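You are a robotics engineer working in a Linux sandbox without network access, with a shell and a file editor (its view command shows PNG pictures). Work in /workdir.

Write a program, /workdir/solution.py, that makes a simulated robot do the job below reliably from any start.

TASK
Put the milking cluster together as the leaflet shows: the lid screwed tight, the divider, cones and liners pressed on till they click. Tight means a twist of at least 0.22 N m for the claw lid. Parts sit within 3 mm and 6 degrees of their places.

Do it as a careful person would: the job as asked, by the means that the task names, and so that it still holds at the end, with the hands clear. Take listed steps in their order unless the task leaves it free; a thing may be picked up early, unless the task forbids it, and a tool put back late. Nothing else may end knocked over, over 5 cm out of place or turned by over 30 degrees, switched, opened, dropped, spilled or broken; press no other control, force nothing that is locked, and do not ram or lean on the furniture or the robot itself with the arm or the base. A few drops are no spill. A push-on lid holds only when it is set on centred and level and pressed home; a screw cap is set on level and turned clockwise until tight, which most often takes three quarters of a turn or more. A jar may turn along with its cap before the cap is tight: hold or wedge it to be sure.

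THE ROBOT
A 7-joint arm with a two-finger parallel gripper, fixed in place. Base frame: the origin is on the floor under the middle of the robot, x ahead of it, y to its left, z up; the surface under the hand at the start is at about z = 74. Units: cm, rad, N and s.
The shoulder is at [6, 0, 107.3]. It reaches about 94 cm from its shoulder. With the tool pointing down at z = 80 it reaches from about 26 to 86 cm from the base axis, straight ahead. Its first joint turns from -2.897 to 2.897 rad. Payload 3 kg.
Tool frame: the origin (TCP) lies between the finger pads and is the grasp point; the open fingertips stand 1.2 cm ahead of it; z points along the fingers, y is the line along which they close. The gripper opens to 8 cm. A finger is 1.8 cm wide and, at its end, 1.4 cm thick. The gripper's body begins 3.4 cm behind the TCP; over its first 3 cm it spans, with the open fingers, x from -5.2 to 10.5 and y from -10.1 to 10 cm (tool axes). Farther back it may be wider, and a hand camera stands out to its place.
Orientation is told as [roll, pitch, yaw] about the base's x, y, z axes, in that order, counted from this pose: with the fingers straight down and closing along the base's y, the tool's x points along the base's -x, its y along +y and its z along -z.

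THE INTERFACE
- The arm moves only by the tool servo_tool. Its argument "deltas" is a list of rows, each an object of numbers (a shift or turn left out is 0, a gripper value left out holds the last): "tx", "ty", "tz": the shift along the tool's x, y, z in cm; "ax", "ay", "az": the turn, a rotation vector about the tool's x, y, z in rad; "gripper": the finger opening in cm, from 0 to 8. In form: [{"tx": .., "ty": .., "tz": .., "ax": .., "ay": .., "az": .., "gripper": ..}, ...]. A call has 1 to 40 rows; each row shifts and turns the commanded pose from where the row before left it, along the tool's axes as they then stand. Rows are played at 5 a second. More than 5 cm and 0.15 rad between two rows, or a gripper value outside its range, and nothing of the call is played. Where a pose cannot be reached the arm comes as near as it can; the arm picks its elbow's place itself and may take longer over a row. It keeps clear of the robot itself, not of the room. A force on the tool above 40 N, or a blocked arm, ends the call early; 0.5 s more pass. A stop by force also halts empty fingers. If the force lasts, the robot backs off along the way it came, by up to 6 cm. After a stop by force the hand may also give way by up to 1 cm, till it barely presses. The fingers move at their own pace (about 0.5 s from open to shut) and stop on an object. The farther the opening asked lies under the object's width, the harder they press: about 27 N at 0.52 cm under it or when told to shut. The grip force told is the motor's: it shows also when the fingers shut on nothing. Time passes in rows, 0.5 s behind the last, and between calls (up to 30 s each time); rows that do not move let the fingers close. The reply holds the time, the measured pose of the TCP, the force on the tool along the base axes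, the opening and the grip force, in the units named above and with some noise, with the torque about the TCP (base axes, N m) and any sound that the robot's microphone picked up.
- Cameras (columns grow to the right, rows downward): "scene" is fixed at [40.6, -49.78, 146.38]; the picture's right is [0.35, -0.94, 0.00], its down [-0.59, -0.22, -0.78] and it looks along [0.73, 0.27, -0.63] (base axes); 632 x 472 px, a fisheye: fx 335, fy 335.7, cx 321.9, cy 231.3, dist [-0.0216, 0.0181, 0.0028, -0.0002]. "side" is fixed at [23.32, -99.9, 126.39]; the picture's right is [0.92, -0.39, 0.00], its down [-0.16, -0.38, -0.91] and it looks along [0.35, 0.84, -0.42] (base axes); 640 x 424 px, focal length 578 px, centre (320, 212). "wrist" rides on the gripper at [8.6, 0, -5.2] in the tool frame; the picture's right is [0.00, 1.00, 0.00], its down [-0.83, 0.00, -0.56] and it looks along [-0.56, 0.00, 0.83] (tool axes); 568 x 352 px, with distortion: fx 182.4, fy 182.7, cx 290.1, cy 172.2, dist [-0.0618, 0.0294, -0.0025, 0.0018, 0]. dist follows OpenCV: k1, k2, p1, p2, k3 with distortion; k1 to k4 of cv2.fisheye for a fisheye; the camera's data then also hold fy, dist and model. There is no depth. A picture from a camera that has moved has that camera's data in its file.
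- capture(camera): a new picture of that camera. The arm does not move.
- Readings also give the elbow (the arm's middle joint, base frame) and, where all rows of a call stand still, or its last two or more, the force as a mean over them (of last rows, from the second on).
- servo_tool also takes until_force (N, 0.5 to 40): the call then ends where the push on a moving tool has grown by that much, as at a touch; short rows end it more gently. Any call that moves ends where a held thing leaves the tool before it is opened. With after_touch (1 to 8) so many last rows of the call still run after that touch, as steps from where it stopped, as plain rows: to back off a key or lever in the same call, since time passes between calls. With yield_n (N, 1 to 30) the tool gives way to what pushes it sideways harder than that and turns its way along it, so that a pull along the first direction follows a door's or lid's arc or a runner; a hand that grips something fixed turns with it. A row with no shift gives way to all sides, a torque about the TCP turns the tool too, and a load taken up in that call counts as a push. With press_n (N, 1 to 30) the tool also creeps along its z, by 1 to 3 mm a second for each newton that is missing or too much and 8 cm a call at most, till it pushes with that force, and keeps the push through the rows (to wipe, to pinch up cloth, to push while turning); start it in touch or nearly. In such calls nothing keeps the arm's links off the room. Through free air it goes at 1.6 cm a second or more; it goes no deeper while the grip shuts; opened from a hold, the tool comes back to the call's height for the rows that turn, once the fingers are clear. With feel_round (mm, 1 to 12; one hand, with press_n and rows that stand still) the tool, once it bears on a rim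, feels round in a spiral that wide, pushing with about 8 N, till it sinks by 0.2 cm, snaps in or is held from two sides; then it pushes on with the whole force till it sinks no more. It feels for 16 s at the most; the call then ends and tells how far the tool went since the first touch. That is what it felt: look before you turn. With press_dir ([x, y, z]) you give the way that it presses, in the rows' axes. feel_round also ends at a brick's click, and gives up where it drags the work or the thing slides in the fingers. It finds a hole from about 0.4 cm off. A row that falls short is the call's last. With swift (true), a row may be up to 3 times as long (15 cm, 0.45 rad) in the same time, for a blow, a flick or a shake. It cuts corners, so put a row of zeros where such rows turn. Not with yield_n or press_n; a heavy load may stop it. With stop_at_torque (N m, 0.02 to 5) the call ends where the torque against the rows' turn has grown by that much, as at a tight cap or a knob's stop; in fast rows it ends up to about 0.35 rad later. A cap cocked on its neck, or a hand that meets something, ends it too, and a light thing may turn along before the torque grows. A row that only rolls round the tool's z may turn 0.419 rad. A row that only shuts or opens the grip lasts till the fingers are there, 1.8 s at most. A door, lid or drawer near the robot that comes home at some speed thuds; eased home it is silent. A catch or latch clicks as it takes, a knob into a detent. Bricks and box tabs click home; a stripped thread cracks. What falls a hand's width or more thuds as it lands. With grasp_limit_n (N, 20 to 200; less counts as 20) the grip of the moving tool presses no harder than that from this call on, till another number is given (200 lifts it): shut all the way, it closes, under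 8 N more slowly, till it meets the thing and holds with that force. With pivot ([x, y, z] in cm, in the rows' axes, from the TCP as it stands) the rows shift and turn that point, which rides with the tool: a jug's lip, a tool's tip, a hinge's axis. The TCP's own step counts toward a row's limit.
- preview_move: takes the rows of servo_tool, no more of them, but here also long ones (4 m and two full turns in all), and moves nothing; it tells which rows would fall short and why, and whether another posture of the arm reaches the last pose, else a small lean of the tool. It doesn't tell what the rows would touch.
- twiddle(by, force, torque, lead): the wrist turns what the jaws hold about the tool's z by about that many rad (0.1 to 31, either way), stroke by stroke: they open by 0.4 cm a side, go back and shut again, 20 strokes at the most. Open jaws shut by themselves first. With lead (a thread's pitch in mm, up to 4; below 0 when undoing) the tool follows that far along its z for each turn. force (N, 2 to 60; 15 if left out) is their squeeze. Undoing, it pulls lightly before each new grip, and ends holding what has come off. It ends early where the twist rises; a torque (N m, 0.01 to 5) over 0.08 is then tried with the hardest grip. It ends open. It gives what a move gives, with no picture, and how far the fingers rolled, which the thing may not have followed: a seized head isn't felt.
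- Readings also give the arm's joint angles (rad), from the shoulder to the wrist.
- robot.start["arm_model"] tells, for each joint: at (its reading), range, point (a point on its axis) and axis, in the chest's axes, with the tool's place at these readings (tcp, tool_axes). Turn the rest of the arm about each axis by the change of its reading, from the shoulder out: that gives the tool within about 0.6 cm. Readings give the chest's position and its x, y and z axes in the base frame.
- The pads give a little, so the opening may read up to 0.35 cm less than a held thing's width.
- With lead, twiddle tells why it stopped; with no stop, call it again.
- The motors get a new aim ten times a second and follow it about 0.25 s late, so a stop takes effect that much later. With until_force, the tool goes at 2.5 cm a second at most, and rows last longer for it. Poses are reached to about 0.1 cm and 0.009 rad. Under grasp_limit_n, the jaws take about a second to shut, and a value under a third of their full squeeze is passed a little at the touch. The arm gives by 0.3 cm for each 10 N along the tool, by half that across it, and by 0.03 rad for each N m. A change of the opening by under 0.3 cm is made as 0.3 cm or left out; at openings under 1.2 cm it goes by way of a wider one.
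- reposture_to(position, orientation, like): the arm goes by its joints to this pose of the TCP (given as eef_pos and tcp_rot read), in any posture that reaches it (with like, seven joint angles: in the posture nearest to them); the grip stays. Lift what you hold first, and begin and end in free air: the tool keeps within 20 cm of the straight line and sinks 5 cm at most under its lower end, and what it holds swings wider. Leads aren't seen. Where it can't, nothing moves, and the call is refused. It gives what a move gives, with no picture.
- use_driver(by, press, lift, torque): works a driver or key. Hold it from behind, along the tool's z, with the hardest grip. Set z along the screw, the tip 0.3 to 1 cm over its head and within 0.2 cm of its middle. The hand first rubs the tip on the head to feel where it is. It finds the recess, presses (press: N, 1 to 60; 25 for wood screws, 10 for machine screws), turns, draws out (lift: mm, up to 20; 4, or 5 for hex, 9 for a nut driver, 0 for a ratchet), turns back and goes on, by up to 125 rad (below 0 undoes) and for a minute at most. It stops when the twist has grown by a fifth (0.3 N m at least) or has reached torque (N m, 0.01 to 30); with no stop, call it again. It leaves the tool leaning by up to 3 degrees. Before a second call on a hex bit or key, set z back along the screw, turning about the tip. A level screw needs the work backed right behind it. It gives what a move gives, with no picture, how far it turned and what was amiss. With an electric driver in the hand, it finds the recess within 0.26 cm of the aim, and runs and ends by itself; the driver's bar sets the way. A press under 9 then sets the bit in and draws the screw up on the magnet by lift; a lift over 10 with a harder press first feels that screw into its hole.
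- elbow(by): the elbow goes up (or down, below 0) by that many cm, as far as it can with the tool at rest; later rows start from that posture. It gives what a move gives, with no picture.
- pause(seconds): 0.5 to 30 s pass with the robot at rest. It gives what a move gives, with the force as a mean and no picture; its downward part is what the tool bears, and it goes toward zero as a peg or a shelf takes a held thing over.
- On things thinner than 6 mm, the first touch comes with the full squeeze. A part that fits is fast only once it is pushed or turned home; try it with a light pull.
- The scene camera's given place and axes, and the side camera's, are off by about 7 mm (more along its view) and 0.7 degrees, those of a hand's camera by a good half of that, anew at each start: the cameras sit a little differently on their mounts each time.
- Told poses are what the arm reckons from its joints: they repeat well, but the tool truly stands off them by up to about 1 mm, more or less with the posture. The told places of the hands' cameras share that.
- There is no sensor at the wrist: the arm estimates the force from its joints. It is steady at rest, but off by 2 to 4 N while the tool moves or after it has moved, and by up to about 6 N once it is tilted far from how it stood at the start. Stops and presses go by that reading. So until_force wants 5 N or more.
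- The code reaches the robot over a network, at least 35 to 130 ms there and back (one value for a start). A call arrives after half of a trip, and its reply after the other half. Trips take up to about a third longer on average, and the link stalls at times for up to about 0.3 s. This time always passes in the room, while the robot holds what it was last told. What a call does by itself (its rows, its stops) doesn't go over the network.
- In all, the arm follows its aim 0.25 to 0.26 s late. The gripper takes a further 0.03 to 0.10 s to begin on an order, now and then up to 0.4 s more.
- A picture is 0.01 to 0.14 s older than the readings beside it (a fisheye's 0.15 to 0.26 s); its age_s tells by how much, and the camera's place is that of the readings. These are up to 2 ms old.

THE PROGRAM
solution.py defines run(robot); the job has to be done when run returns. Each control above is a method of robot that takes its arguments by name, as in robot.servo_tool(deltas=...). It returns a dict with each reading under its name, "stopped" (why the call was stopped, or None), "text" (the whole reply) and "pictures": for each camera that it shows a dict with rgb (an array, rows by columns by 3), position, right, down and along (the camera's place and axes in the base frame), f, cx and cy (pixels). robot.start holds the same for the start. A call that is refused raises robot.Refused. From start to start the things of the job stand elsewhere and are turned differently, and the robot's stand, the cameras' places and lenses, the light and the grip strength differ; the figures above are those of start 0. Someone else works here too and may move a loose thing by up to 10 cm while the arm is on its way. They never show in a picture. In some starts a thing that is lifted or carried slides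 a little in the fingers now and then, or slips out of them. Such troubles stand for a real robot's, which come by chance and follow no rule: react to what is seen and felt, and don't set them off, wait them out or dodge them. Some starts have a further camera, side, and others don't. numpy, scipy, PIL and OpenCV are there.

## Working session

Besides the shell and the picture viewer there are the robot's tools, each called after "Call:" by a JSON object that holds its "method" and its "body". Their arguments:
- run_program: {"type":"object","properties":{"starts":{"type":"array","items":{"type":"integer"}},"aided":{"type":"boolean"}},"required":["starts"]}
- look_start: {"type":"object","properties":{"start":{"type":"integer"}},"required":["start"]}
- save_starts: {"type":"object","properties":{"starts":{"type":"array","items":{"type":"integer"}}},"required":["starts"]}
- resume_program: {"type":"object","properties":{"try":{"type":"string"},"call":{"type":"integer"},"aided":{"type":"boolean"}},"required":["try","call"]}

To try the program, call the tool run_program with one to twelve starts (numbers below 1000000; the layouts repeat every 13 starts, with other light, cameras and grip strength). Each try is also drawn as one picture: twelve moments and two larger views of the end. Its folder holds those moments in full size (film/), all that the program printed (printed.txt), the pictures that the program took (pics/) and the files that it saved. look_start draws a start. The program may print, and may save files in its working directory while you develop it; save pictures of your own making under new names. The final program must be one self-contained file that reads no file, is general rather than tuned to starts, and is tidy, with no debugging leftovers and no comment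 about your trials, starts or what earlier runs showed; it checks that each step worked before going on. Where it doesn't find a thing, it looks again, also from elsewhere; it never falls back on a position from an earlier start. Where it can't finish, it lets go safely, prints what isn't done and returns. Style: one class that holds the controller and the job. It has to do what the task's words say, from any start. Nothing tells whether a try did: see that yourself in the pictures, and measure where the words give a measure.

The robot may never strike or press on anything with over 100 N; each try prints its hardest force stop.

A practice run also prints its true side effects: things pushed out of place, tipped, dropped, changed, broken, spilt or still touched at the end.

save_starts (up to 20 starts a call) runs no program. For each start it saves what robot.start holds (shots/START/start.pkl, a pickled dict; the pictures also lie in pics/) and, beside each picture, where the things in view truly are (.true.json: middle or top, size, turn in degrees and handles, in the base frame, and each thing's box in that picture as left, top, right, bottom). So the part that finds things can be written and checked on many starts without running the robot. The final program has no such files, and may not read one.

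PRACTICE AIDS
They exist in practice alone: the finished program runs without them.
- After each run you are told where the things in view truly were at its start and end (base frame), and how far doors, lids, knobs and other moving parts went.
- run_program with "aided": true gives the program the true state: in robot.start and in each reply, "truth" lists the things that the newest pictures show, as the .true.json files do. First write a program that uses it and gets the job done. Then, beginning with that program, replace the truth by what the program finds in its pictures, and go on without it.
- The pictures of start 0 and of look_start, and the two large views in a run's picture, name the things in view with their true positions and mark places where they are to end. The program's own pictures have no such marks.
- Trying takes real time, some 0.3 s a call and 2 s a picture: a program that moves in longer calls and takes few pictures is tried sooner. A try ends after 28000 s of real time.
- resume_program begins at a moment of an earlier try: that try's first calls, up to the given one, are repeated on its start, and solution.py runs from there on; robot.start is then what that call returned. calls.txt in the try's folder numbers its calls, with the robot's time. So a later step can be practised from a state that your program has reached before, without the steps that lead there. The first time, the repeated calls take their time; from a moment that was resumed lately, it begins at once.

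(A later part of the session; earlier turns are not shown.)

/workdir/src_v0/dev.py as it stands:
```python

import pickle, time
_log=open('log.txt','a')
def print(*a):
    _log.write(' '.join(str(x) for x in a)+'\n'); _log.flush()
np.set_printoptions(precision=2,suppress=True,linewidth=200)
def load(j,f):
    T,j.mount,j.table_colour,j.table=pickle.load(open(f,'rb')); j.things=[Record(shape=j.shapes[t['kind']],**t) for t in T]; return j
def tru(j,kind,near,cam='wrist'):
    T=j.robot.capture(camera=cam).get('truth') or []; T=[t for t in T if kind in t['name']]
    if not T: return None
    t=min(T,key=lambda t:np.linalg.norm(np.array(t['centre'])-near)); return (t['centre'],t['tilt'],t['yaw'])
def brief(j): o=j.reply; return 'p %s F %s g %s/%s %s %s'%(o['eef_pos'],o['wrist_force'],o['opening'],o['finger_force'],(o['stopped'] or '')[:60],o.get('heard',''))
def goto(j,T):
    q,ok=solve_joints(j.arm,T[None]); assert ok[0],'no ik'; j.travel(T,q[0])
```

```bash
cd /workdir && cat src/parts.py src/hand.py
```

```text
# ---------------------------------------------------------------- the parts

SPIGOTS = [np.array([x, y, 0]) * 6.4 for x, y in ((1, 1), (1, -1), (-1, 1), (-1, -1))]
DIAGONALS = [unit(spigot) for spigot in SPIGOTS]
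LINER = [(0, 0), (0.85, 0), (1.27, 1), (1.41, 5.8), (1.8, 6.1), (1.8, 7), (2.7, 7), (2.7, 9.3), (2.33, 9.7),
         (1.05, 9.7), (1.05, 7), (0, 7)]


def claw_pieces():
    pieces = [block((-8.8, -8.8, 0), (8.8, 8.8, 0.45)),
              turned([(0, 0.45), (2.2, 0.45), (2.2, 2.3), (2.85, 3.3), (2.85, 4.5), (2.47, 4.5), (2.47, 5.5),
                      (2.22, 5.5), (2.22, 3.3), (1.2, 2.2), (0, 2.2)], facets=32),
              rod((-2.5, 0, 1.67), (-8, 0, 1.67), 0.65)]
    pieces += [turned([(0, 3.55), (1.28, 3.55), (1.28, 4.05), (0.6, 4.05), (0.6, 5.5), (0.5, 5.6), (0, 5.6)],
                      pose(spigot)) for spigot in SPIGOTS]
    hose = ((2.3, 3.0), (5.5, 1.2), (8.0, 1.2), (9.05, 2.2), (9.05, 3.5))
    for way in DIAGONALS:
        path = [way * r + UP * z for r, z in hose]
        pieces += [rod(start, end, 0.65) for start, end in zip(path, path[1:])]
    return pieces


def make_shapes():
    arc = np.linspace(0, np.pi, 9)
    shapes = {
        'ball': [turned(np.c_[np.sin(arc).round(6), 1 - np.cos(arc)], facets=16)],
        'seal': [turned([(2.55, 0), (2.95, 0), (2.95, 0.4), (2.55, 0.4)], facets=32)],
        'lid': [turned([(0, 1.8), (2.6, 1.8), (2.6, 0), (3, 0), (3, 1.8), (2.2, 2.7), (0.9, 3.05), (0.48, 3.05),
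                        (0.48, 4), (0, 4)])],
        'divider': [turned([(0, 0), (1.3, 0), (1.3, 2.2), (0, 2.2)])]
        + [rod(way * 1.2 + UP * 0.75, way * 2.2 + UP * 0.75, 0.27) for way in DIAGONALS],
        'cone': [turned([(0.6, 0), (1.15, 0), (1.15, 2.22), (1.8, 2.22), (1.8, 2.5), (1.37, 2.5), (1.37, 4.3),
                         (0.6, 4.3)])],
        'shell': [turned([(1.5, 0), (1.86, 0), (1.86, 2.3), (2.14, 2.6), (2.14, 11.8), (1.81, 11.8), (1.81, 2.6),
                          (1.5, 2.3)]), rod((2.0, 0, 4.6), (3.1, 0, 3.85), 0.27)],
        'liner': [turned(LINER)]}
    shapes = {kind: make_shape(pieces) for kind, pieces in shapes.items()}
    shapes['claw'] = make_shape(claw_pieces(), drawn=7)
    shapes['board'] = make_shape(
        [block((-4.9, -13.9, 0), (4.9, 13.9, 0.8)),
         turned([(0.6, 0.8), (1, 0.8), (1, 1.1), (0.6, 1.1)], pose((0, 1.43, 0)))]
        + [block((-3.45, y - 0.3, 0.8), (3.45, y + 0.3, 1.6)) for y in (7.16, 10.76)], spacing=1)
    shapes['rack'] = make_shape(
        [block((-3.45, -16.5, 7.55), (3.45, 16.5, 7.95)), block((-4.4, -16.5, 0), (4.4, 16.5, 0.35))]
        + [block((-3.45, y, 0.35), (3.45, y + 0.35, 7.55)) for y in (-16.5, 16.15)]
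        + [turned([(0, 7.6), (1.85, 7.6), (1.85, 7.96), (0, 7.96)], pose((0, 8.46 * k, 0)), 12)
           for k in (-1.5, -0.5, 0.5, 1.5)], spacing=1)
    sheet = pose((-9.6, 0, 0.3), turn((0, 0.51, 0)))
    shapes['leaflet'] = make_shape(
        [block((0, -21, 0), (0.25, 21, 30), sheet), block((-9.5, -21, 0), (9.6, 21, 0.25)),
         block((0, -20.6, 0.6), (2.6, 20.6, 29.6), sheet)], spacing=1.5, cell=0.4, drawn=2)
    return shapes


# For each kind: how many there are, its colour, into how many headings a full turn is cut, and the ways it
# may rest as (tilt in degrees, height of the cross-section by which it is recognised).
KINDS = {kind: Record(count=count, colour=colour, headings=headings, rests=rests)
         for kind, count, colour, headings, rests in (
             ('claw', 1, 'slate', 72, [(0, 0.3)]),
             ('rack', 1, None, 72, [(0, 7.8)]),
             ('leaflet', 1, 'pale', 72, [(0, 0.15)]),
             ('board', 1, 'pale', 72, [(0, 0.6)]),
             ('shell', 4, 'dark', 1, [(0, 11.6), (-90, 2.1), (180, 11.6)]),
             ('liner', 4, 'dark', 1, [(77, 1.9), (0, 8.8), (180, 1.5)]),
             ('lid', 1, 'blue', 1, [(0, 1.5), (146, 2.5)]),
             ('cone', 4, 'amber', 1, [(0, 2.8), (75, 1.6), (105, 1.7), (180, 1.5)]),
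             ('seal', 1, 'red', 1, [(0, 0.2), (100, 5.4)]),
             ('ball', 1, 'orange', 1, [(0, 1.0)]),
             ('divider', 1, 'dark', 1, [(0, 1.6), (180, 0.8), (109, 1.5), (56, 1.5)]))}
FIXTURES = ('claw', 'rack', 'leaflet', 'board')
NIPPLES = {'shell': 2 * np.pi, 'divider': np.pi / 2}
FELT_HOME = ('lid', 'divider', 'cone', 'liner')
SHELVES = (0.45, 0.8, 1.6)

# The leaflet's steps in their order. Each has its places on the claw and the height of the part's foot there; above
# that, the heights at which it meets its mate and at which the hand lets go; and how many degrees the hand may lean.
STEPS = {kind: Record(places=SPIGOTS if KINDS[kind].count == 4 else [np.zeros(3)],
                      home=home, entry=entry, let_go=let_go, lean=lean)
         for kind, home, entry, let_go, lean in (
             ('ball', 2.2, 3.3, 3.3, 40),
             ('seal', 4.5, 1.0, 1.35, 48),
             ('lid', 4.9, 0.6, 0, 0),
             ('divider', 7.9, 1.0, 0, 16),
             ('cone', 4.0, 1.6, 0, 16),
             ('shell', 6.5, 1.8, 0, 24),
             ('liner', 11.3, 7.0, 3.2, 96))}


# ---------------------------------------------------------------- the hand

CAMERA = np.array([8.6, 0, -5.2])
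CAMERA_LEAN = 0.596
FINGERTIP = 1.2
HOVER = 8
FOREARM_SHARES = np.array([0.4, 0.6, 0.8, 1, 0.65, 0.82, 1])[:, None]
FOREARM_ASIDE = np.array([0, 0, 0, 0, 6, 8, 8.5])[:, None]
FOREARM_RADII = np.array([6.5, 6.5, 6.2, 6, 4.5, 4.5, 5.2])


def leaning(yaw, lean=0.0):
    """The tool pointing down, turned by yaw and leaning by lean away from its camera."""
    return turn(UP * yaw) @ turn((0, -lean, 0)) @ TOOL_DOWN


def viewpoint(point, azimuth, tilt, away):
    """The tool pose from which the camera looks at a point, tilted from straight down towards the azimuth."""
    along = np.array([np.sin(tilt) * np.cos(azimuth), np.sin(tilt) * np.sin(azimuth), -np.cos(tilt)])
    rotation = leaning(azimuth, tilt - CAMERA_LEAN)
    return pose(point - away * along - rotation @ CAMERA, rotation)


def hand_balls(opening):
    """Balls (x, y, z, radius) in the tool frame that cover fingers, body, camera and wrist."""
    balls = [(0, y, z, 2.5) for y in np.linspace(-7.9, 7.9, 7) for z in (-5.5, -7.6)]
    balls += [(8.7, 0, -5.5, 2.5), (6.2, 0, -6.8, 1.4), (4, 0, -8, 1.4), (0, 7, -13, 2.8)]
    balls += [(0, 0, z, 5) for z in range(-12, -30, -4)]
    gap = opening / 2
    for side in (-1, 1):
        balls += [(0, side * 9, -4.6, 1.6), (-4, side, -5.4, 1.8), (-4, side, -7.2, 1.8),
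                  (0, side * (gap + 1.1), -1.6, 1), (0, side * (gap + 1.5), -2.8, 1.3)]
        balls += [(x, side * (gap + y), 0.9, 0.3) for x in (-0.6, 0.6) for y in (0.3, 1.1)]
        balls += [(x, side * (gap + 0.7), z, 0.7) for x in (-0.25, 0.25) for z in (0.4, -0.6)]
    return np.array(balls)


def forearm_balls(arm, frames):
    """Centres of the balls along the forearm and over the motor beside the wrist, for rows of link frames."""
    elbow, wrist = (frames[:, k, None, :3, :3] @ arm.points[k] + frames[:, k, None, :3, 3] for k in (3, 5))
    return elbow + FOREARM_SHARES * (wrist - elbow) + FOREARM_ASIDE * (frames[:, 5, None, :3, :3] @ arm.axes[5])


def carried(frames, points):
    """Points, fixed in each of many frames, as an (n, m, 3) array."""
    return points @ frames[:, :3, :3].transpose(0, 2, 1) + frames[:, None, :3, 3]


def gaps(points, things, limit=10):
    """Distance from each point to the nearest of the things, up to a limit."""
    nearest = np.full(points.shape[:-1], float(limit))
    for thing in things:
        local = apply(inverse(thing.pose), points)
        near = ((local > thing.shape.low - limit) & (local < thing.shape.high + limit)).all(-1)
        nearest[near] = np.minimum(nearest[near], distance(thing.shape, local[near]))
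    return nearest


# Grips of each kind: height of the grip point, its distance from the axis, the width there, how far it lies
# ahead of the TCP, by how many degrees the jaws are twisted from square, and a cost. From ROUGH on, a grip
# only serves to bring the thing to a handier place.
ROUGH = 2
GRIPS = {'ball': [(1.0, 0, 2.0, 0.4, 0, 0), (1.0, 0, 2.0, 0.7, 0, 0.5)],
         'seal': [(0.2, side * 2.75, 0.4, depth, 0, cost) for side in (-1, 1) for depth, cost in ((0.75, 0), (1.1, 1))]
         + [(0.2, 0, 0.4, 2.75, 90, 2)],
         'lid': [(1.0, 0, 6.0, 0.4, 0, 0), (1.1, 0, 6.0, 0.8, 0, 0.6)],
         'divider': [(1.7, 0, 2.6, 0.7, 0, 0), (2.0, 0, 2.6, 0.8, 0, 1), (1.1, 0, 2.6, 0.4, 0, 2)],
         'cone': [(3.5, 0, 2.74, 0.42, 0, 0), (3.6, 0, 2.74, 0.7, 0, 0.5),
                  (2.35, 0, 3.6, 0.3, 0, 2), (2.15, 0, 4.3, 0.6, 90, 4)],
         'shell': [(10.3, 0, 4.28, 0, 0, 0), (10.6, 0, 4.28, 0.6, 0, 0.5),
                   (6.8, 0, 4.28, 0, 0, 2), (1.4, 0, 3.72, 0, 0, 3)],
         'liner': [(8.3, 0, 5.4, 0, 0, 0), (8.3, 0, 5.4, 0.7, 0, 0.4),
                   (8.3, 0, 5.2, 1.9, 0, 4.5), (4.4, 0, 2.8, 0.6, 0, 2)]
         + [(8.3, 0, 5.9, depth, twist, 1.8 + 1.3 * depth) for twist in (-35, -18, 18, 35) for depth in (0.5, 1.6)]
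         + [(8.35, 0, 2.7 + abs(twist - 90) / 20, 3.15, twist, 3 + abs(twist - 90) / 20) for twist in (75, 90, 105)]}


def grasps_of(thing, exact):
    """Ways to take a thing with the fingers pointing more or less down.

    `hold` is the tool's pose in the thing's frame; a round thing's frame is taken to be turned to suit the grasp."""
    most = STEPS[thing.kind].lean if exact else 176
    angles = np.array([(yaw, lean) for yaw in range(0, 360, 10) for lean in range(-most, most + 1, 8)])
    spins, leans = (Rotation.from_euler('ZY', angles * keep, degrees=True).as_matrix() for keep in ((1, 0), (0, -1)))
    grasps = []
    for height, offset, width, depth, twist, cost in GRIPS[thing.kind]:
        for (yaw, lean), spin, leant in zip(angles, spins, leans) if cost < ROUGH or not exact else ():
            square = twist < 60 or abs(abs(lean) - 90) < (20 if depth > 2 else 5)
            if square and thing.pose[2, :3] @ spin @ leant[:, 2] > 0.5:
                over_flange = 0.015 * abs(lean) * (thing.kind == 'cone' and abs(lean) < 30 and cost < ROUGH)
                rotation = leant @ TOOL_DOWN @ turn(UP * np.radians(twist))
                hold = backed(pose((0, offset, height + over_flange), rotation), depth)
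                unseen = {'shell': np.cos(np.radians(yaw)) > -0.5, 'liner': lean < 0}.get(thing.kind, 0)
                grasps.append(Record(tool=thing.pose @ pose(0, spin) @ hold, width=width, depth=depth,
                                     hold=pose(0, spin) @ hold if thing.kind in NIPPLES else hold,
                                     cost=cost + 0.8 * exact * unseen))
    return grasps


def spun(frame, count):
    """A frame in so many even turns about its own axis."""
    return np.array([frame @ pose(0, turn(UP * 2 * np.pi * k / count)) for k in range(count)])


def straight_down(frame):
    """Tool poses that point down a frame's axis, in all turns about it."""
    return spun(frame, 24) @ pose(0, TOOL_DOWN)


def backed(tools, length):
    """Tool poses drawn back along their own axis."""
    return tools @ pose(-length * UP)


def raised(frames, height):
    return pose(height * UP) @ frames
```

```bash
cd /workdir && cat src/job.py src/job2.py
```

```text
class Trouble(Exception):
    """Something went otherwise than planned; `place` is where to look for what may have moved."""

    def __init__(self, what, place=None):
        super().__init__(what)
        self.place = place


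class ClusterAssembly:
    """Drives the arm and puts the milking cluster together."""

    def __init__(self, robot):
        self.robot = robot
        self.arm = make_arm(robot.start)
        self.shapes = make_shapes()
        self.things, self.waiting, self.dismissed = [], [], []
        self.claw = self.extent = self.rack_home = None
        self.held = self.in_hand = self.width = None
        self.table, self.table_colour = 74.0, None
        self.mount = np.zeros(6)
        self.clicked = False
        self.dice = np.random.default_rng(1)
        self.note(robot.start)

    # ------------------------------------------------------------ moving

    def note(self, reply):
        self.reply, self.joints, self.opening = reply, np.array(reply['joint angles']), reply['opening']
        self.tool = pose(reply['eef_pos'], Rotation.from_euler('xyz', reply['tcp_rot']).as_matrix() @ TOOL_DOWN)
        self.clicked |= 'snap' in reply.get('heard', '')
        if self.held and (self.opening < 0.4 * self.width or reply['finger_force'] < 1):
            lost, self.held = self.held, None
            self.things.remove(lost)
            raise Trouble(f'the {lost.kind} slipped out', self.tool[:3, 3] * (1, 1, 0) + UP * self.table)
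        if self.held:
            self.held.pose = self.tool @ self.in_hand
        return reply

    def command(self, name, **arguments):
        return self.note(getattr(self.robot, name)(**arguments))

    def slide(self, goal, step=2.0, **options):
        """Moves the tool along a straight line; gives why it was stopped, if it was."""
        start = self.tool
        shift = goal[:3, 3] - start[:3, 3]
        spin = Rotation.from_matrix(start[:3, :3].T @ goal[:3, :3]).as_rotvec()
        count = int(min(39, max(np.linalg.norm(shift) / step, np.linalg.norm(spin) / 0.1) + 1))
        rows = [dict(zip(('tx', 'ty', 'tz', 'ax', 'ay', 'az'),
                         (np.r_[shift @ start[:3, :3] @ turn(spin * k / count), spin] / count).tolist()))
                for k in range(count)]
        return self.command('servo_tool', deltas=rows + [{'tz': 0.0}], **options)['stopped']

    def settle(self, goal):
        """Goes to a pose and corrects what the joints leave over."""
        for _ in range(4):
            left = inverse(self.tool) @ goal
            if np.linalg.norm(left[:3, 3]) < 0.04 and Rotation.from_matrix(left[:3, :3]).magnitude() < 0.006:
                return
            if self.slide(goal, until_force=15):
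                break
        if np.linalg.norm(self.tool[:3, 3] - goal[:3, 3]) > 0.4:
            raise Trouble('the hand did not get to its place', goal[:3, 3])

    def grip(self, opening):
        for _ in range(3):
            if not self.command('servo_tool', deltas=[{'gripper': float(opening)}, {'tz': 0.0}])['stopped']:
                break

    def obstacles(self, *without):
        return [thing for thing in self.things if all(thing is not other for other in (self.held, *without))]

    def balls(self, opening=None):
        """The balls that cover the hand and what it holds."""
        balls = hand_balls(self.opening if opening is None else opening)
        if self.held:
            points = apply(self.in_hand, self.held.shape.points[::max(1, len(self.held.shape.points) // 70)])
            balls = np.vstack([balls, np.c_[points, np.full(len(points), 0.3)]])
        return balls

    def room(self, centres, radii, things):
        """For each row of balls: the least gap to the things, and to the table."""
        return (gaps(centres, things) - radii).min(-1), (centres[..., 2] - radii).min(-1) - self.table

    def ways(self, goal):
        """Corners of ways through joint space: straight, arched by the shoulder, or rising straight up at both ends."""
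        ends, shoulder = np.array([self.joints, goal]), np.eye(7)[1]
        yield ends
        for lift, height in ((0.08, 0), (0.16, 0), (0.25, 7), (0.35, 14), (0.5, 22)):
            for inset in (0.25, 0):
                yield [ends[0], *(ends + inset * (ends[::-1] - ends) - lift * shoulder), ends[1]]
            if height:
                high = solve_joints(self.arm, raised(forward(self.arm, ends)[:, 7], height), ends)[0]
                yield [ends[0], high[0], high.mean(0) - lift / 2 * shoulder, high[1], ends[1]]

    def route(self, goal):
        """The first of these ways that keeps well over everything on the table, or else the roomiest free one."""
        balls, best = self.balls(), (-np.inf, None)
        for corners in self.ways(goal):
            frames = forward(self.arm, np.vstack([np.linspace(a, b, int(25 * np.abs(b - a).max()) + 8)
                                                  for a, b in zip(corners, corners[1:])]))
            centres = np.hstack([carried(frames[:, 7], balls[:, :3]), forearm_balls(self.arm, frames)])
            free, height = self.room(centres, np.r_[balls[:, 3], FOREARM_RADII], self.obstacles())
            out, home = (np.linalg.norm(centres - centres[end], axis=-1).max(1) for end in (0, -1))
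            spare = min((value - np.minimum(wanted, np.minimum(value[0] + slope * out, value[-1] + slope * home))).min()
                        for value, wanted, slope in ((free, 3, 0.15), (height, 13, 0.25)))
            if spare > best[0] and free.min() > min(0.5, free[0] - 0.2, free[-1] - 0.2):
                best = (spare, corners[1:])
            if best[0] > -0.4:
                break
        if best[1] is None:
            raise Trouble('there is no free way')
        return best[1]

    def hop(self, joints, tool=None, halvings=2):
        tool = forward(self.arm, joints)[0, 7] if tool is None else tool
        angles = Rotation.from_matrix(tool[:3, :3] @ TOOL_DOWN).as_euler('xyz')
        try:
            stopped = self.command('reposture_to', position=tool[:3, 3].tolist(), orientation=angles.tolist(),
                                   like=joints.tolist())['stopped']
        except self.robot.Refused as refusal:
            if not halvings:
                raise Trouble(str(refusal))
            self.hop((self.joints + joints) / 2, None, halvings - 1)
            return self.hop(joints, tool, halvings - 1)
        if stopped:
            raise Trouble(stopped, self.tool[:3, 3])

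    def travel(self, tool, joints):
        """Goes to a tool pose through free air, in hops short enough to follow the planned way."""
        way = [self.joints]
        for corner in self.route(joints):
            way += list(np.linspace(way[-1], corner, int(np.abs(corner - way[-1]).max() / 0.8) + 2)[1:])
        for step in way[1:-1]:
            self.hop(step)
        self.hop(joints, tool)

    def reachable(self, tools, balls, things, least):
        """Indices of the tool poses that the arm reaches with that much room; with joints and room for each."""
        free = np.minimum(*self.room(carried(tools, balls[:, :3]), balls[:, 3], things))
        index = np.flatnonzero((free >= least) & (np.linalg.norm(tools[:, :3, 3] - self.arm.points[0], axis=1) < 95))
        if not len(index):
            return index, np.zeros((0, 7)), free[index]
        joints, arrived = solve_joints(self.arm, tools[index])
        forearm = forearm_balls(self.arm, forward(self.arm, joints))
        arrived &= np.minimum(*self.room(forearm, FOREARM_RADII, things)) > 0.5
        return index[arrived], joints[arrived], free[index[arrived]]

    # ------------------------------------------------------------ looking

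    def picture(self):
        self.command('pause', seconds=0.5)
        view = make_view(self.robot.capture(camera='wrist')['pictures']['wrist'], self.tool, self.opening)
        mount_camera([view], self.mount)
        return view

    def sweep(self, offset=0.0):
        """Pictures of the whole table: outwards from two arcs, and straight down from a far one."""
        tools = []
        for reach, bearings, yaw, lean in ((47, (-48, -24, 0, 24, 48), 0, 0), (68, (36, 12, -12, -36), 0, 0),
                                           (77, (-44, -22, 0, 22, 44), np.pi, -0.42)):
            for bearing in np.radians(bearings) * (1 if self.tool[1, 3] < 0 else -1) + offset:
                place = self.arm.points[0] * (1, 1, 0) + turn(UP * bearing) @ (reach, 0, self.table + 28)
                tools.append(pose(place, leaning(bearing + yaw, lean)))
        views = []
        for k, joints, _ in zip(*self.reachable(np.array(tools), self.balls(), self.obstacles(), 2)):
            self.travel(tools[k], joints)
            views.append(self.picture())
        return views

    def look_at(self, point, turns, away=24, tilt=0.6, through=None):
        """Pictures of a point from the robot's side turned by each of some angles, or as near to that as can be."""
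        out = point - self.arm.points[0]
        views = []
        for azimuth in np.arctan2(out[1], out[0]) + np.array(turns):
            tools = np.array([viewpoint(point, azimuth + aside, tilt + steeper, away + more) for more in (0, 7, 14)
                              for aside in (0, -0.4, 0.4, -0.9, 0.9, np.pi) for steeper in (0, -0.25, 0.25, -0.5)])
            for k, joints, _ in zip(*self.reachable(tools, self.balls(), self.obstacles(), 3)):
                if through is None or not hidden(point[None], apply(tools[k], CAMERA), self.obstacles(through))[0]:
                    self.travel(tools[k], joints)
                    views.append(self.picture())
                    break
        return views

    def showing(self, thing, views, most=6):
        """The nearest of the views that have the thing in sight."""
        points = middle(thing) + np.array([[0, 0, 0], [0, 0, thing.shape.reach / 2]])
        views = [view for view in views if sample(view.free, project(view, points)).max() > 0.5
                 and not hidden(points, view.camera[:3, 3], self.obstacles(thing)).all()]
        return sorted(views, key=lambda view: np.linalg.norm(view.camera[:3, 3] - points[0]))[:most]

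    def rested(self, thing):
        """The nearest pose in which the thing rests in one of its ways, on the table or on a fixture."""
        tilts = np.abs([tilt for tilt, _ in KINDS[thing.kind].rests])
        tilt = np.radians(tilts[np.abs(tilts - tilt_of(thing.pose)).argmin()])
        axis = thing.pose[:3, 2]
        rotation = swing(axis, unit(axis * (1, 1, 0)) * np.sin(tilt) + UP * np.cos(tilt)) @ thing.pose[:3, :3]
        where = pose(middle(thing) - rotation[:, 2] * thing.shape.middle[2], rotation)
        points = apply(where, thing.shape.points)
        lowest = points[:, 2].min()
        foot = points[points[:, 2] < lowest + 0.1] * (1, 1, 0) + UP * self.table
        fixtures = [other for other in self.obstacles(thing) if other.kind in FIXTURES]
        heights = [height for height in SHELVES if ((gaps(foot + UP * (height - 0.2), fixtures) < 0.05)
                                                    & (gaps(foot + UP * (height + 0.2), fixtures) > 0.1)).any()]
        return raised(where, min(self.table + np.array([0, *heights]) - lowest, key=abs))

    def refine(self, thing, views, reaches=(6, 4, 3, 2, 1.5), slack=None):
        """Fits a thing's pose to the views, and notes how well it agrees with them.

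        Without a slack it is fitted freely, and then taken to rest flat if the views allow that."""
        if not views:
            return 0.0
        usual = FLAT if thing.kind in FIXTURES else ROUND if thing.kind == 'ball' else LOOSE
        thing.slack = usual if slack is None else slack
        judge(fit([thing], views, reaches, self.obstacles(thing)), self.table_colour)
        if thing.kind == 'seal' and tilt_of(thing.pose) > 110:
            thing.pose = flipped(thing)
        if apply(thing.pose, thing.shape.points[thing.shape.piece == 0])[:, 2].min() < self.table - 0.6:
            thing.belief = thing.edges = 0.0
        if slack is None and usual is not FLAT:
            free, thing.pose = Record(**vars(thing)), self.rested(thing)
            off = max(abs(tilt_of(thing.pose) - tilt_of(free.pose)) / 3.5, abs(middle(thing) - middle(free))[2] / 0.35)
            if off > 4 or self.refine(thing, views, reaches[-3:], FLAT) < free.belief - 0.07 and off > 1:
                vars(thing).update(vars(free))
        return thing.belief

    def refine_from(self, thing, views, starts):
        """Fits a resting thing from some poses and from jolts of the best, so that it does not stick on a glint."""
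        trials = []
        for start in [*starts, *[None] * 8]:
            jolt = self.dice.normal(0, (0.5, 0.5, 0, 0, 0, 0.12))
            thing.pose = nudged(trials[-1][1], jolt, thing.shape.middle) if start is None else start
            trials.append((self.refine(thing, views, slack=FLAT), thing.pose))
            trials.sort(key=lambda trial: trial[0])
        thing.pose = trials[-1][1]
        return self.refine(thing, views, (3, 2, 1.5))

    def find_nipples(self, thing, views, slack=None):
        if thing.kind in NIPPLES:
            thing.nipples = turn_to_nipples(thing, views, self.obstacles(thing))
            self.refine(thing, views, (2, 1.5), slack)

    def missing(self, kind):
        return KINDS[kind].count - sum(thing.kind == kind for thing in self.things)

    def candidates(self, kind, rests, views, area):
        """Fits things of a kind, resting in one of some ways, where the views suggest one within the area."""
        floors = self.table + np.array([0] if kind in (*FIXTURES, 'shell') else [0, 0.8, 1.6][:2 + (kind == 'seal')])
        tried, wanted = [], self.missing(kind)
        taken = self.things + [other for other in self.dismissed if other.kind == kind]
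        for score, where in proposals(kind, self.shapes[kind], rests, views, area, floors, self.table_colour):
            thing = Thing(kind, self.shapes[kind], where)
            if any(clash(thing, other) for other in taken + [t for t in tried if t.belief > 0.6]):
                continue
            near = views if kind in FIXTURES else self.showing(thing, views)
            if near:
                if self.refine(thing, near) < 0.6 and kind in STEPS and len(tried) < 3:
                    self.refine_from(thing, near, [where, thing.pose])
                if thing.belief > 0.4 or kind == 'divider':
                    self.find_nipples(thing, near)
                thing.merit = thing.belief + 0.3 * score + (min(thing.nipples / 250, 0.4) - 0.3) * (kind == 'divider')
                tried.append(thing)
            if len(tried) > 2 * wanted + (2 if kind in FIXTURES else 24) or sum(t.merit > 1 for t in tried) >= wanted:
                break
        return [thing for thing in tried if not any(clash(thing, other) for other in taken)]

    def find(self, kind, views, area, toppled=False, least=0.5):
        """Adds the missing things of a kind that the views show within the area."""
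        rests = KINDS[kind].rests
        groups = [[rest] for rest in rests] if toppled else [rests if kind == 'liner' else rests[:1]]
        tried = [thing for group in groups if views and self.missing(kind)
                 for thing in self.candidates(kind, group, views, area)]
        for thing in sorted(tried, key=lambda thing: -thing.merit):
            if self.missing(kind) and thing.merit > least and not any(clash(thing, other) for other in self.things):
                thing.doubtful = kind in STEPS and (toppled or thing.merit < 0.8)
                self.things.append(thing)
                print('  found', say(thing))  # dbg

    def find_on_seats(self, views):
        """Adds missing parts that have fallen onto a seat of theirs."""
        leans = [np.zeros(3), *spun(np.eye(4), 6)[:, :3, 0] * 0.28]
        for kind in STEPS:
            for seat in self.free_seats(kind) if self.missing(kind) else ():
                tried = [Thing(kind, self.shapes[kind], raised(seat, 0.5) @ pose(0, turn(lean))) for lean in leans]
                thing = max(tried, key=lambda thing: self.refine(thing, self.showing(thing, views), WIDE))
                print('  on seat?', say(thing))  # dbg
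                rivals = [other for other in self.things + self.dismissed if other.kind == kind]
                if (self.missing(kind) and thing.belief > 0.48 and (kind != 'seal' or thing.tint > 0.55)
                        and not any(clash(thing, other) for other in rivals)):
                    self.find_nipples(thing, self.showing(thing, views))
                    thing.seat = seat if sits_on(thing, seat) else None
                    thing.doubtful, thing.failures = (True, 0) if thing.seat is None else (False, 3)
                    self.things.append(thing)
            if self.free_seats(kind):
                return

    def confirm(self):
        """Looks closer at the doubtful parts, trying every way they may lie; dismisses those that are not there."""
        for thing in [thing for thing in self.things if thing.doubtful]:
            views, found = self.look_at(middle(thing), (-0.7, 0.7), 20, 0.5, thing), thing.pose
            foot = pose((*middle(thing)[:2], apply(self.rested(thing), thing.shape.points)[:, 2].min()))
            trials = [dict(doubtful=False, merit=0.0)]
            for tilt in [None, *(tilt for tilt, _ in KINDS[thing.kind].rests)] if views else ():
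                if tilt is None:
                    self.refine(thing, views, WIDER)
                else:
                    self.refine_from(thing, views, spun(foot, 24 if tilt % 180 else 1) @ resting(thing.shape, tilt, 0))
                self.find_nipples(thing, views)
                merit = thing.belief + 0.07 * (thing.slack is FLAT) + 0.04 * (tilt_of(thing.pose) < 10)
                merit += np.clip(thing.nipples / 300, 0, 0.2) - 0.25 * (thing.kind == 'divider' and thing.nipples < 20)
                trials.append(dict(vars(thing), doubtful=False, merit=merit))
            vars(thing).update(max(trials, key=lambda trial: trial['merit']))
            print('  confirm', say(thing), true_pose(self, thing), [(round(tilt_of(t['pose'])), round(float(t['merit']), 2)) for t in trials[1:]])  # dbg
            if (thing.merit < (0.63 if KINDS[thing.kind].colour == 'dark' else 0.47)
                    or any(clash(thing, other) for other in self.things if other.kind == 'leaflet')):
                thing.pose = found
                self.dismiss(thing)

    def dismiss(self, thing):
        """Gives up a supposed thing, so that it is looked for elsewhere."""
        self.things.remove(thing)
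        self.dismissed.append(thing)

    def refresh(self, views, area, least):
        """Fits anew the loose things that the views show, forgets those that are gone and adds those that are new."""
        for thing in list(self.things):
            near = views if thing.kind in FIXTURES else self.showing(thing, views)
            x, y, _ = middle(thing)
            if thing.seat is None and thing is not self.claw and area[0] < x < area[1] and area[2] < y < area[3]:
                seen = sum(outline(thing, view, self.obstacles(thing)).rim.sum() for view in near)
                if thing.kind in FIXTURES and seen > 100:
                    self.refine(thing, near, (14, 10, 6, 4, 3, 2, 1.5))
                elif thing.kind in STEPS and seen > 40:
                    thing.doubtful |= self.refine(thing, near) < 0.55 and thing.failures > 0
                    if thing.belief < 0.42:
                        print('  forget', say(thing))  # dbg
                        self.things.remove(thing)
        self.dismissed = [thing for thing in self.dismissed if thing.failures > 3]
        self.find_on_seats(views)
        for _ in range(3):
            count = len(self.dismissed)
            for kind in KINDS:
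                self.find(kind, views, area, True, least)
            self.confirm()
            if len(self.dismissed) == count:
                break

    def search(self, place=None):
        """Looks round a place for what has changed, and then over the whole table as long as a part is missing."""
        if place is not None:
            views = self.look_at(np.r_[place[:2], self.table + 3], (0, -1.2, 1.2), 32, 0.45)
            self.refresh(views, (place[0] - 18, place[0] + 18, place[1] - 18, place[1] + 18), 0.62)
        for offset in self.dice.uniform((0, -0.2), (0.2, 0)):
            if any(map(self.missing, STEPS)):
                views = self.sweep(offset)
                views += self.look_at(middle(self.claw), 4 * offset + np.array([-1.2, 0, 1.2]), 30, 0.4)
                self.refresh(views, IN_REACH if self.extent is None else self.extent + (-16, 8, -18, 18), 0.5)
        if any(map(self.missing, STEPS)):
            self.dismissed = []

    def survey(self):
        """Finds everything on the table, and how the camera truly sits on the hand."""
        views, self.things = [], []
        for offset in (0, 0.2, -0.2):
            views += self.sweep(offset)
            self.table_colour = table_colour(views, self.table)
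            self.find('claw', views, IN_REACH, least=0.4)
            if self.things:
                break
        else:
            raise Trouble('the claw is nowhere to be seen')
        self.claw = self.things[0]
        fit([self.claw], views, (6, 4, 3, 2, 1.5), mount=self.mount)
        for kind in FIXTURES:
            self.find(kind, views, IN_REACH)
        views += self.look_at(middle(self.claw), (-1.3, 0, 1.3), 30, 0.75)
        views += self.look_at(middle(self.claw), (0,), 30, 0.2)
        fit([self.claw], views, (4, 3, 2, 1.5), mount=self.mount)
        for kind in KINDS:
            self.find(kind, views, IN_REACH)
        fit(self.things, views, (3, 2, 1.5), mount=self.mount)
        self.confirm()
        self.search()
        points = np.vstack([apply(thing.pose, thing.shape.points) for thing in self.things])
        self.extent = np.c_[points.min(0), points.max(0)][:2].ravel() + (3, -3, 5, -5)
        print('surveyed', say(self.claw), self.mount, self.extent)  # dbg
```

```bash
cd /workdir && grep -n "def flipped" -A6 src/*.py && grep -n "class Thing" -A16 src/*.py && cat rr.py ed.py && ls runs | tail -20
```

```text
src/search.py:111:def flipped(thing):
src/search.py-112-    return thing.pose @ pose(2 * UP * thing.shape.middle[2], turn((np.pi, 0, 0)))
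src/search.py-113-
src/search.py-114-
src/search.py-115-def tilt_of(frame):
src/search.py-116-    return np.degrees(np.arccos(np.clip(frame[2, 2], -1, 1)))
src/search.py-117-
src/search.py:97:class Thing:
src/search.py-98-    """Something on the table. A part has a `seat` once it is on the claw, and is `fast` once it is fully home."""
src/search.py-99-
src/search.py-100-    def __init__(self, kind, shape, where, seat=None):
src/search.py-101-        self.kind, self.shape, self.pose, self.seat, self.fast = kind, shape, where, seat, False
src/search.py-102-        self.slack, self.doubtful, self.checked = LOOSE, False, False
src/search.py-103-        self.edges = self.tint = self.belief = self.merit = self.nipples = 0.0
src/search.py-104-        self.moves = self.failures = self.presses = 0
src/search.py-105-
src/search.py-106-
src/search.py-107-def middle(thing):
src/search.py-108-    return apply(thing.pose, UP * thing.shape.middle[2])
src/search.py-109-
src/search.py-110-
src/search.py-111-def flipped(thing):
src/search.py-112-    return thing.pose @ pose(2 * UP * thing.shape.middle[2], turn((np.pi, 0, 0)))
src/search.py-113-
exec(open('/workdir/dv.py').read())
exec(open('/workdir/src/dev.py').read().replace("_log=open('log.txt','a')","_log=sys.stdout"))
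class Run:
    def __init__(s,name):
        s.d=sorted(glob.glob('/workdir/runs/*'+name))[-1]; s.shots={}; f=open(s.d+'/shots.pkl','rb')
        while True:
            try: x=pickle.load(f); s.shots[x['p']]=x
            except EOFError: break
        s.pics=sorted(glob.glob(s.d+'/pics/*wrist.png'),key=lambda n:int(os.path.basename(n).split('_')[0]))
        s.states=[(pickle.load(open(f,'rb'))['N'][1],f) for f in sorted(glob.glob(s.d+'/state*.pkl'))]
        s.log=open(s.d+'/log.txt').read().splitlines(); s.j=newjob()
    def job(s,p):
        f=[f for n,f in s.states[1:] if n<p] or [s.states[1][1]]; return undump(s.j,f[-1])
    def view(s,p):
        x=s.shots[p]; v=make_view(pic(s.pics[p]),x['tool'],x['opening']); mount_camera([v],s.j.mount); return v
import sys
def rep(f,a,b):
    f='/workdir/src/'+f+'.py'; s=open(f).read()
    assert s.count(a)==1,(f,s.count(a),a[:60]); open(f,'w').write(s.replace(a,b))
def cut(f,start,end,b):
    f='/workdir/src/'+f+'.py'; s=open(f).read()
    assert s.count(start)==1,(f,s.count(start),start[:60]); i=s.index(start); k=s.index(end,i) if end else len(s); open(f,'w').write(s[:i]+b+s[k:])
030_start40
030_start42
030_start44
030_start47
030_start49
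031_start52
031_start53
031_start54
031_start57
031_start60
031_start62
031_start64
032_start52
032_start55
032_start56
032_start57
032_start58
032_start59
032_start61
032_start63
```

```bash
cd /workdir && grep -n "^plan\|^clear\|TROUBLE\|lifted" runs/032_start52/log.txt | cut -c1-190 | tail -60
```

```text
27: 148 c90 p20   lifted [0. 0. 8.] p [60.73, -5.52, 90.73] F [-1.6, -1.1, 0.3] g 3.74/31.7  
35: 207 c131 p25   lifted [0. 0. 8.] p [47.32, 0.89, 83.3] F [-0.8, -0.4, 0.2] g 1.83/33.8  
43: 252 c166 p29   lifted [0. 0. 8.] p [74.96, 34.51, 84.52] F [0.2, -1.0, 0.1] g 0.4/34.6  
63: 364 c256 p38   lifted [0. 0. 8.] p [59.15, 8.32, 83.39] F [-0.4, 0.3, 0.3] g 5.76/34.4  
77: 466 c311 p44   lifted [0. 0. 8.] p [65.86, -20.21, 84.31] F [-1.1, -0.5, -0.5] g 2.46/33.9  
98: 530 c362 p50   lifted [0. 0. 8.] p [78.24, 7.8, 85.87] F [-0.1, -0.9, 0.0] g 2.62/33.7  
120: 581 c407 p54   lifted [0. 0. 8.] p [59.88, 20.03, 85.93] F [-0.3, -0.3, 0.8] g 2.64/34.2  
143: 642 c460 p58   lifted [-6.06 -3.5   8.  ] p [81.41, 20.38, 86.11] F [-0.3, 0.0, 0.1] g 2.57/34.0  
164: 704 c511 p62   lifted [0. 0. 8.] p [63.73, 33.6, 85.86] F [0.4, 0.1, 0.4] g 2.64/34.0  
186: 759 c557 p66   lifted [0. 0. 8.] p [64.24, -27.0, 92.29] F [-0.5, -0.4, -0.9] g 4.16/34.1  
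218: 965 c724 p87   lifted [0. 0. 8.] p [64.55, -39.23, 92.24] F [-0.2, 0.1, -1.1] g 4.29/34.0  
244:1113 c843 p102   lifted [0. 0. 8.] p [60.57, -57.33, 92.3] F [0.7, 0.2, -1.9] g 4.29/33.9  
271:1262 c960 p117   lifted [0. 0. 8.] p [87.0, -41.0, 92.98] F [-0.4, 1.2, -0.8] g 4.14/34.1  
278:1310 c998 p122   lifted [0. 0. 8.] p [63.35, 17.41, 92.3] F [0.1, 0.8, -0.8] g 4.29/33.6  
304:1444 c1106 p134   lifted [0. 0. 8.] p [52.71, -27.2, 84.95] F [0.8, 0.1, -1.3] g 3.67/31.0  
322:1519 c1163 p139   lifted [0. 0. 8.] p [53.25, -37.67, 84.91] F [0.0, 0.1, -0.6] g 3.67/30.5  
340:1592 c1219 p144   lifted [0. 0. 8.] p [49.19, 30.18, 84.87] F [1.4, -0.3, 0.1] g 3.7/29.6  
363:1716 c1306 p152   lifted [0. 0. 8.] p [86.47, -36.47, 86.15] F [-0.4, 1.3, 1.0] g 4.91/3.9  
364:1718 c1307 p152 TROUBLE the liner slipped out [ 88.01 -32.13  74.  ] p [88.01, -32.13, 88.69] F [0.7, 6.9, -7.7] g 4.8/0.0 the held thing left the tool; the commanded pose is now the mea
370:1781 c1355 p163 TROUBLE no liner can be taken [ 96.73 -31.72  76.13] p [60.07, -17.13, 97.68] F [0.0, 0.8, 1.8] g 7.99/0.0   
374:1841 c1404 p174 TROUBLE no liner can be taken [ 96.7  -31.7   76.12] p [59.94, -17.15, 97.76] F [-2.0, 0.8, 0.7] g 7.99/0.0   
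392:2118 c1579 p217 TROUBLE a liner is nowhere to be seen [67.03 -8.1  76.8 ] p [59.99, -17.12, 97.65] F [-0.6, 0.1, 2.0] g 7.99/0.1   
405:2351 c1723 p251 TROUBLE no liner can be taken [ 97.28 -31.8   75.53] p [60.03, -17.11, 97.68] F [-0.3, -0.5, 2.0] g 7.99/0.1   
409:2403 c1766 p261 TROUBLE no liner can be taken [ 96.73 -31.72  76.13] p [60.01, -17.16, 97.71] F [-0.4, -0.3, 0.7] g 7.99/0.2   
416:2579 c1880 p289 TROUBLE no liner can be taken [ 63.37 -10.31  76.13] p [59.92, -17.17, 97.68] F [0.7, 0.2, 2.1] g 7.99/0.0   
419:2624 c1916 p297 TROUBLE no liner can be taken [ 63.52 -10.28  76.13] p [56.12, -16.11, 93.93] F [-0.7, -0.1, 1.8] g 7.99/0.0   
425:2701 c1967 p308 TROUBLE no liner can be taken [61.38 -4.79 80.45] p [60.08, -17.18, 97.66] F [-0.7, -0.1, 0.4] g 7.99/0.1   
447:3033 c2174 p359 TROUBLE a liner is nowhere to be seen [67.03 -8.1  76.8 ] p [59.97, -17.04, 97.77] F [-0.7, -1.0, -0.5] g 7.99/0.0   
```

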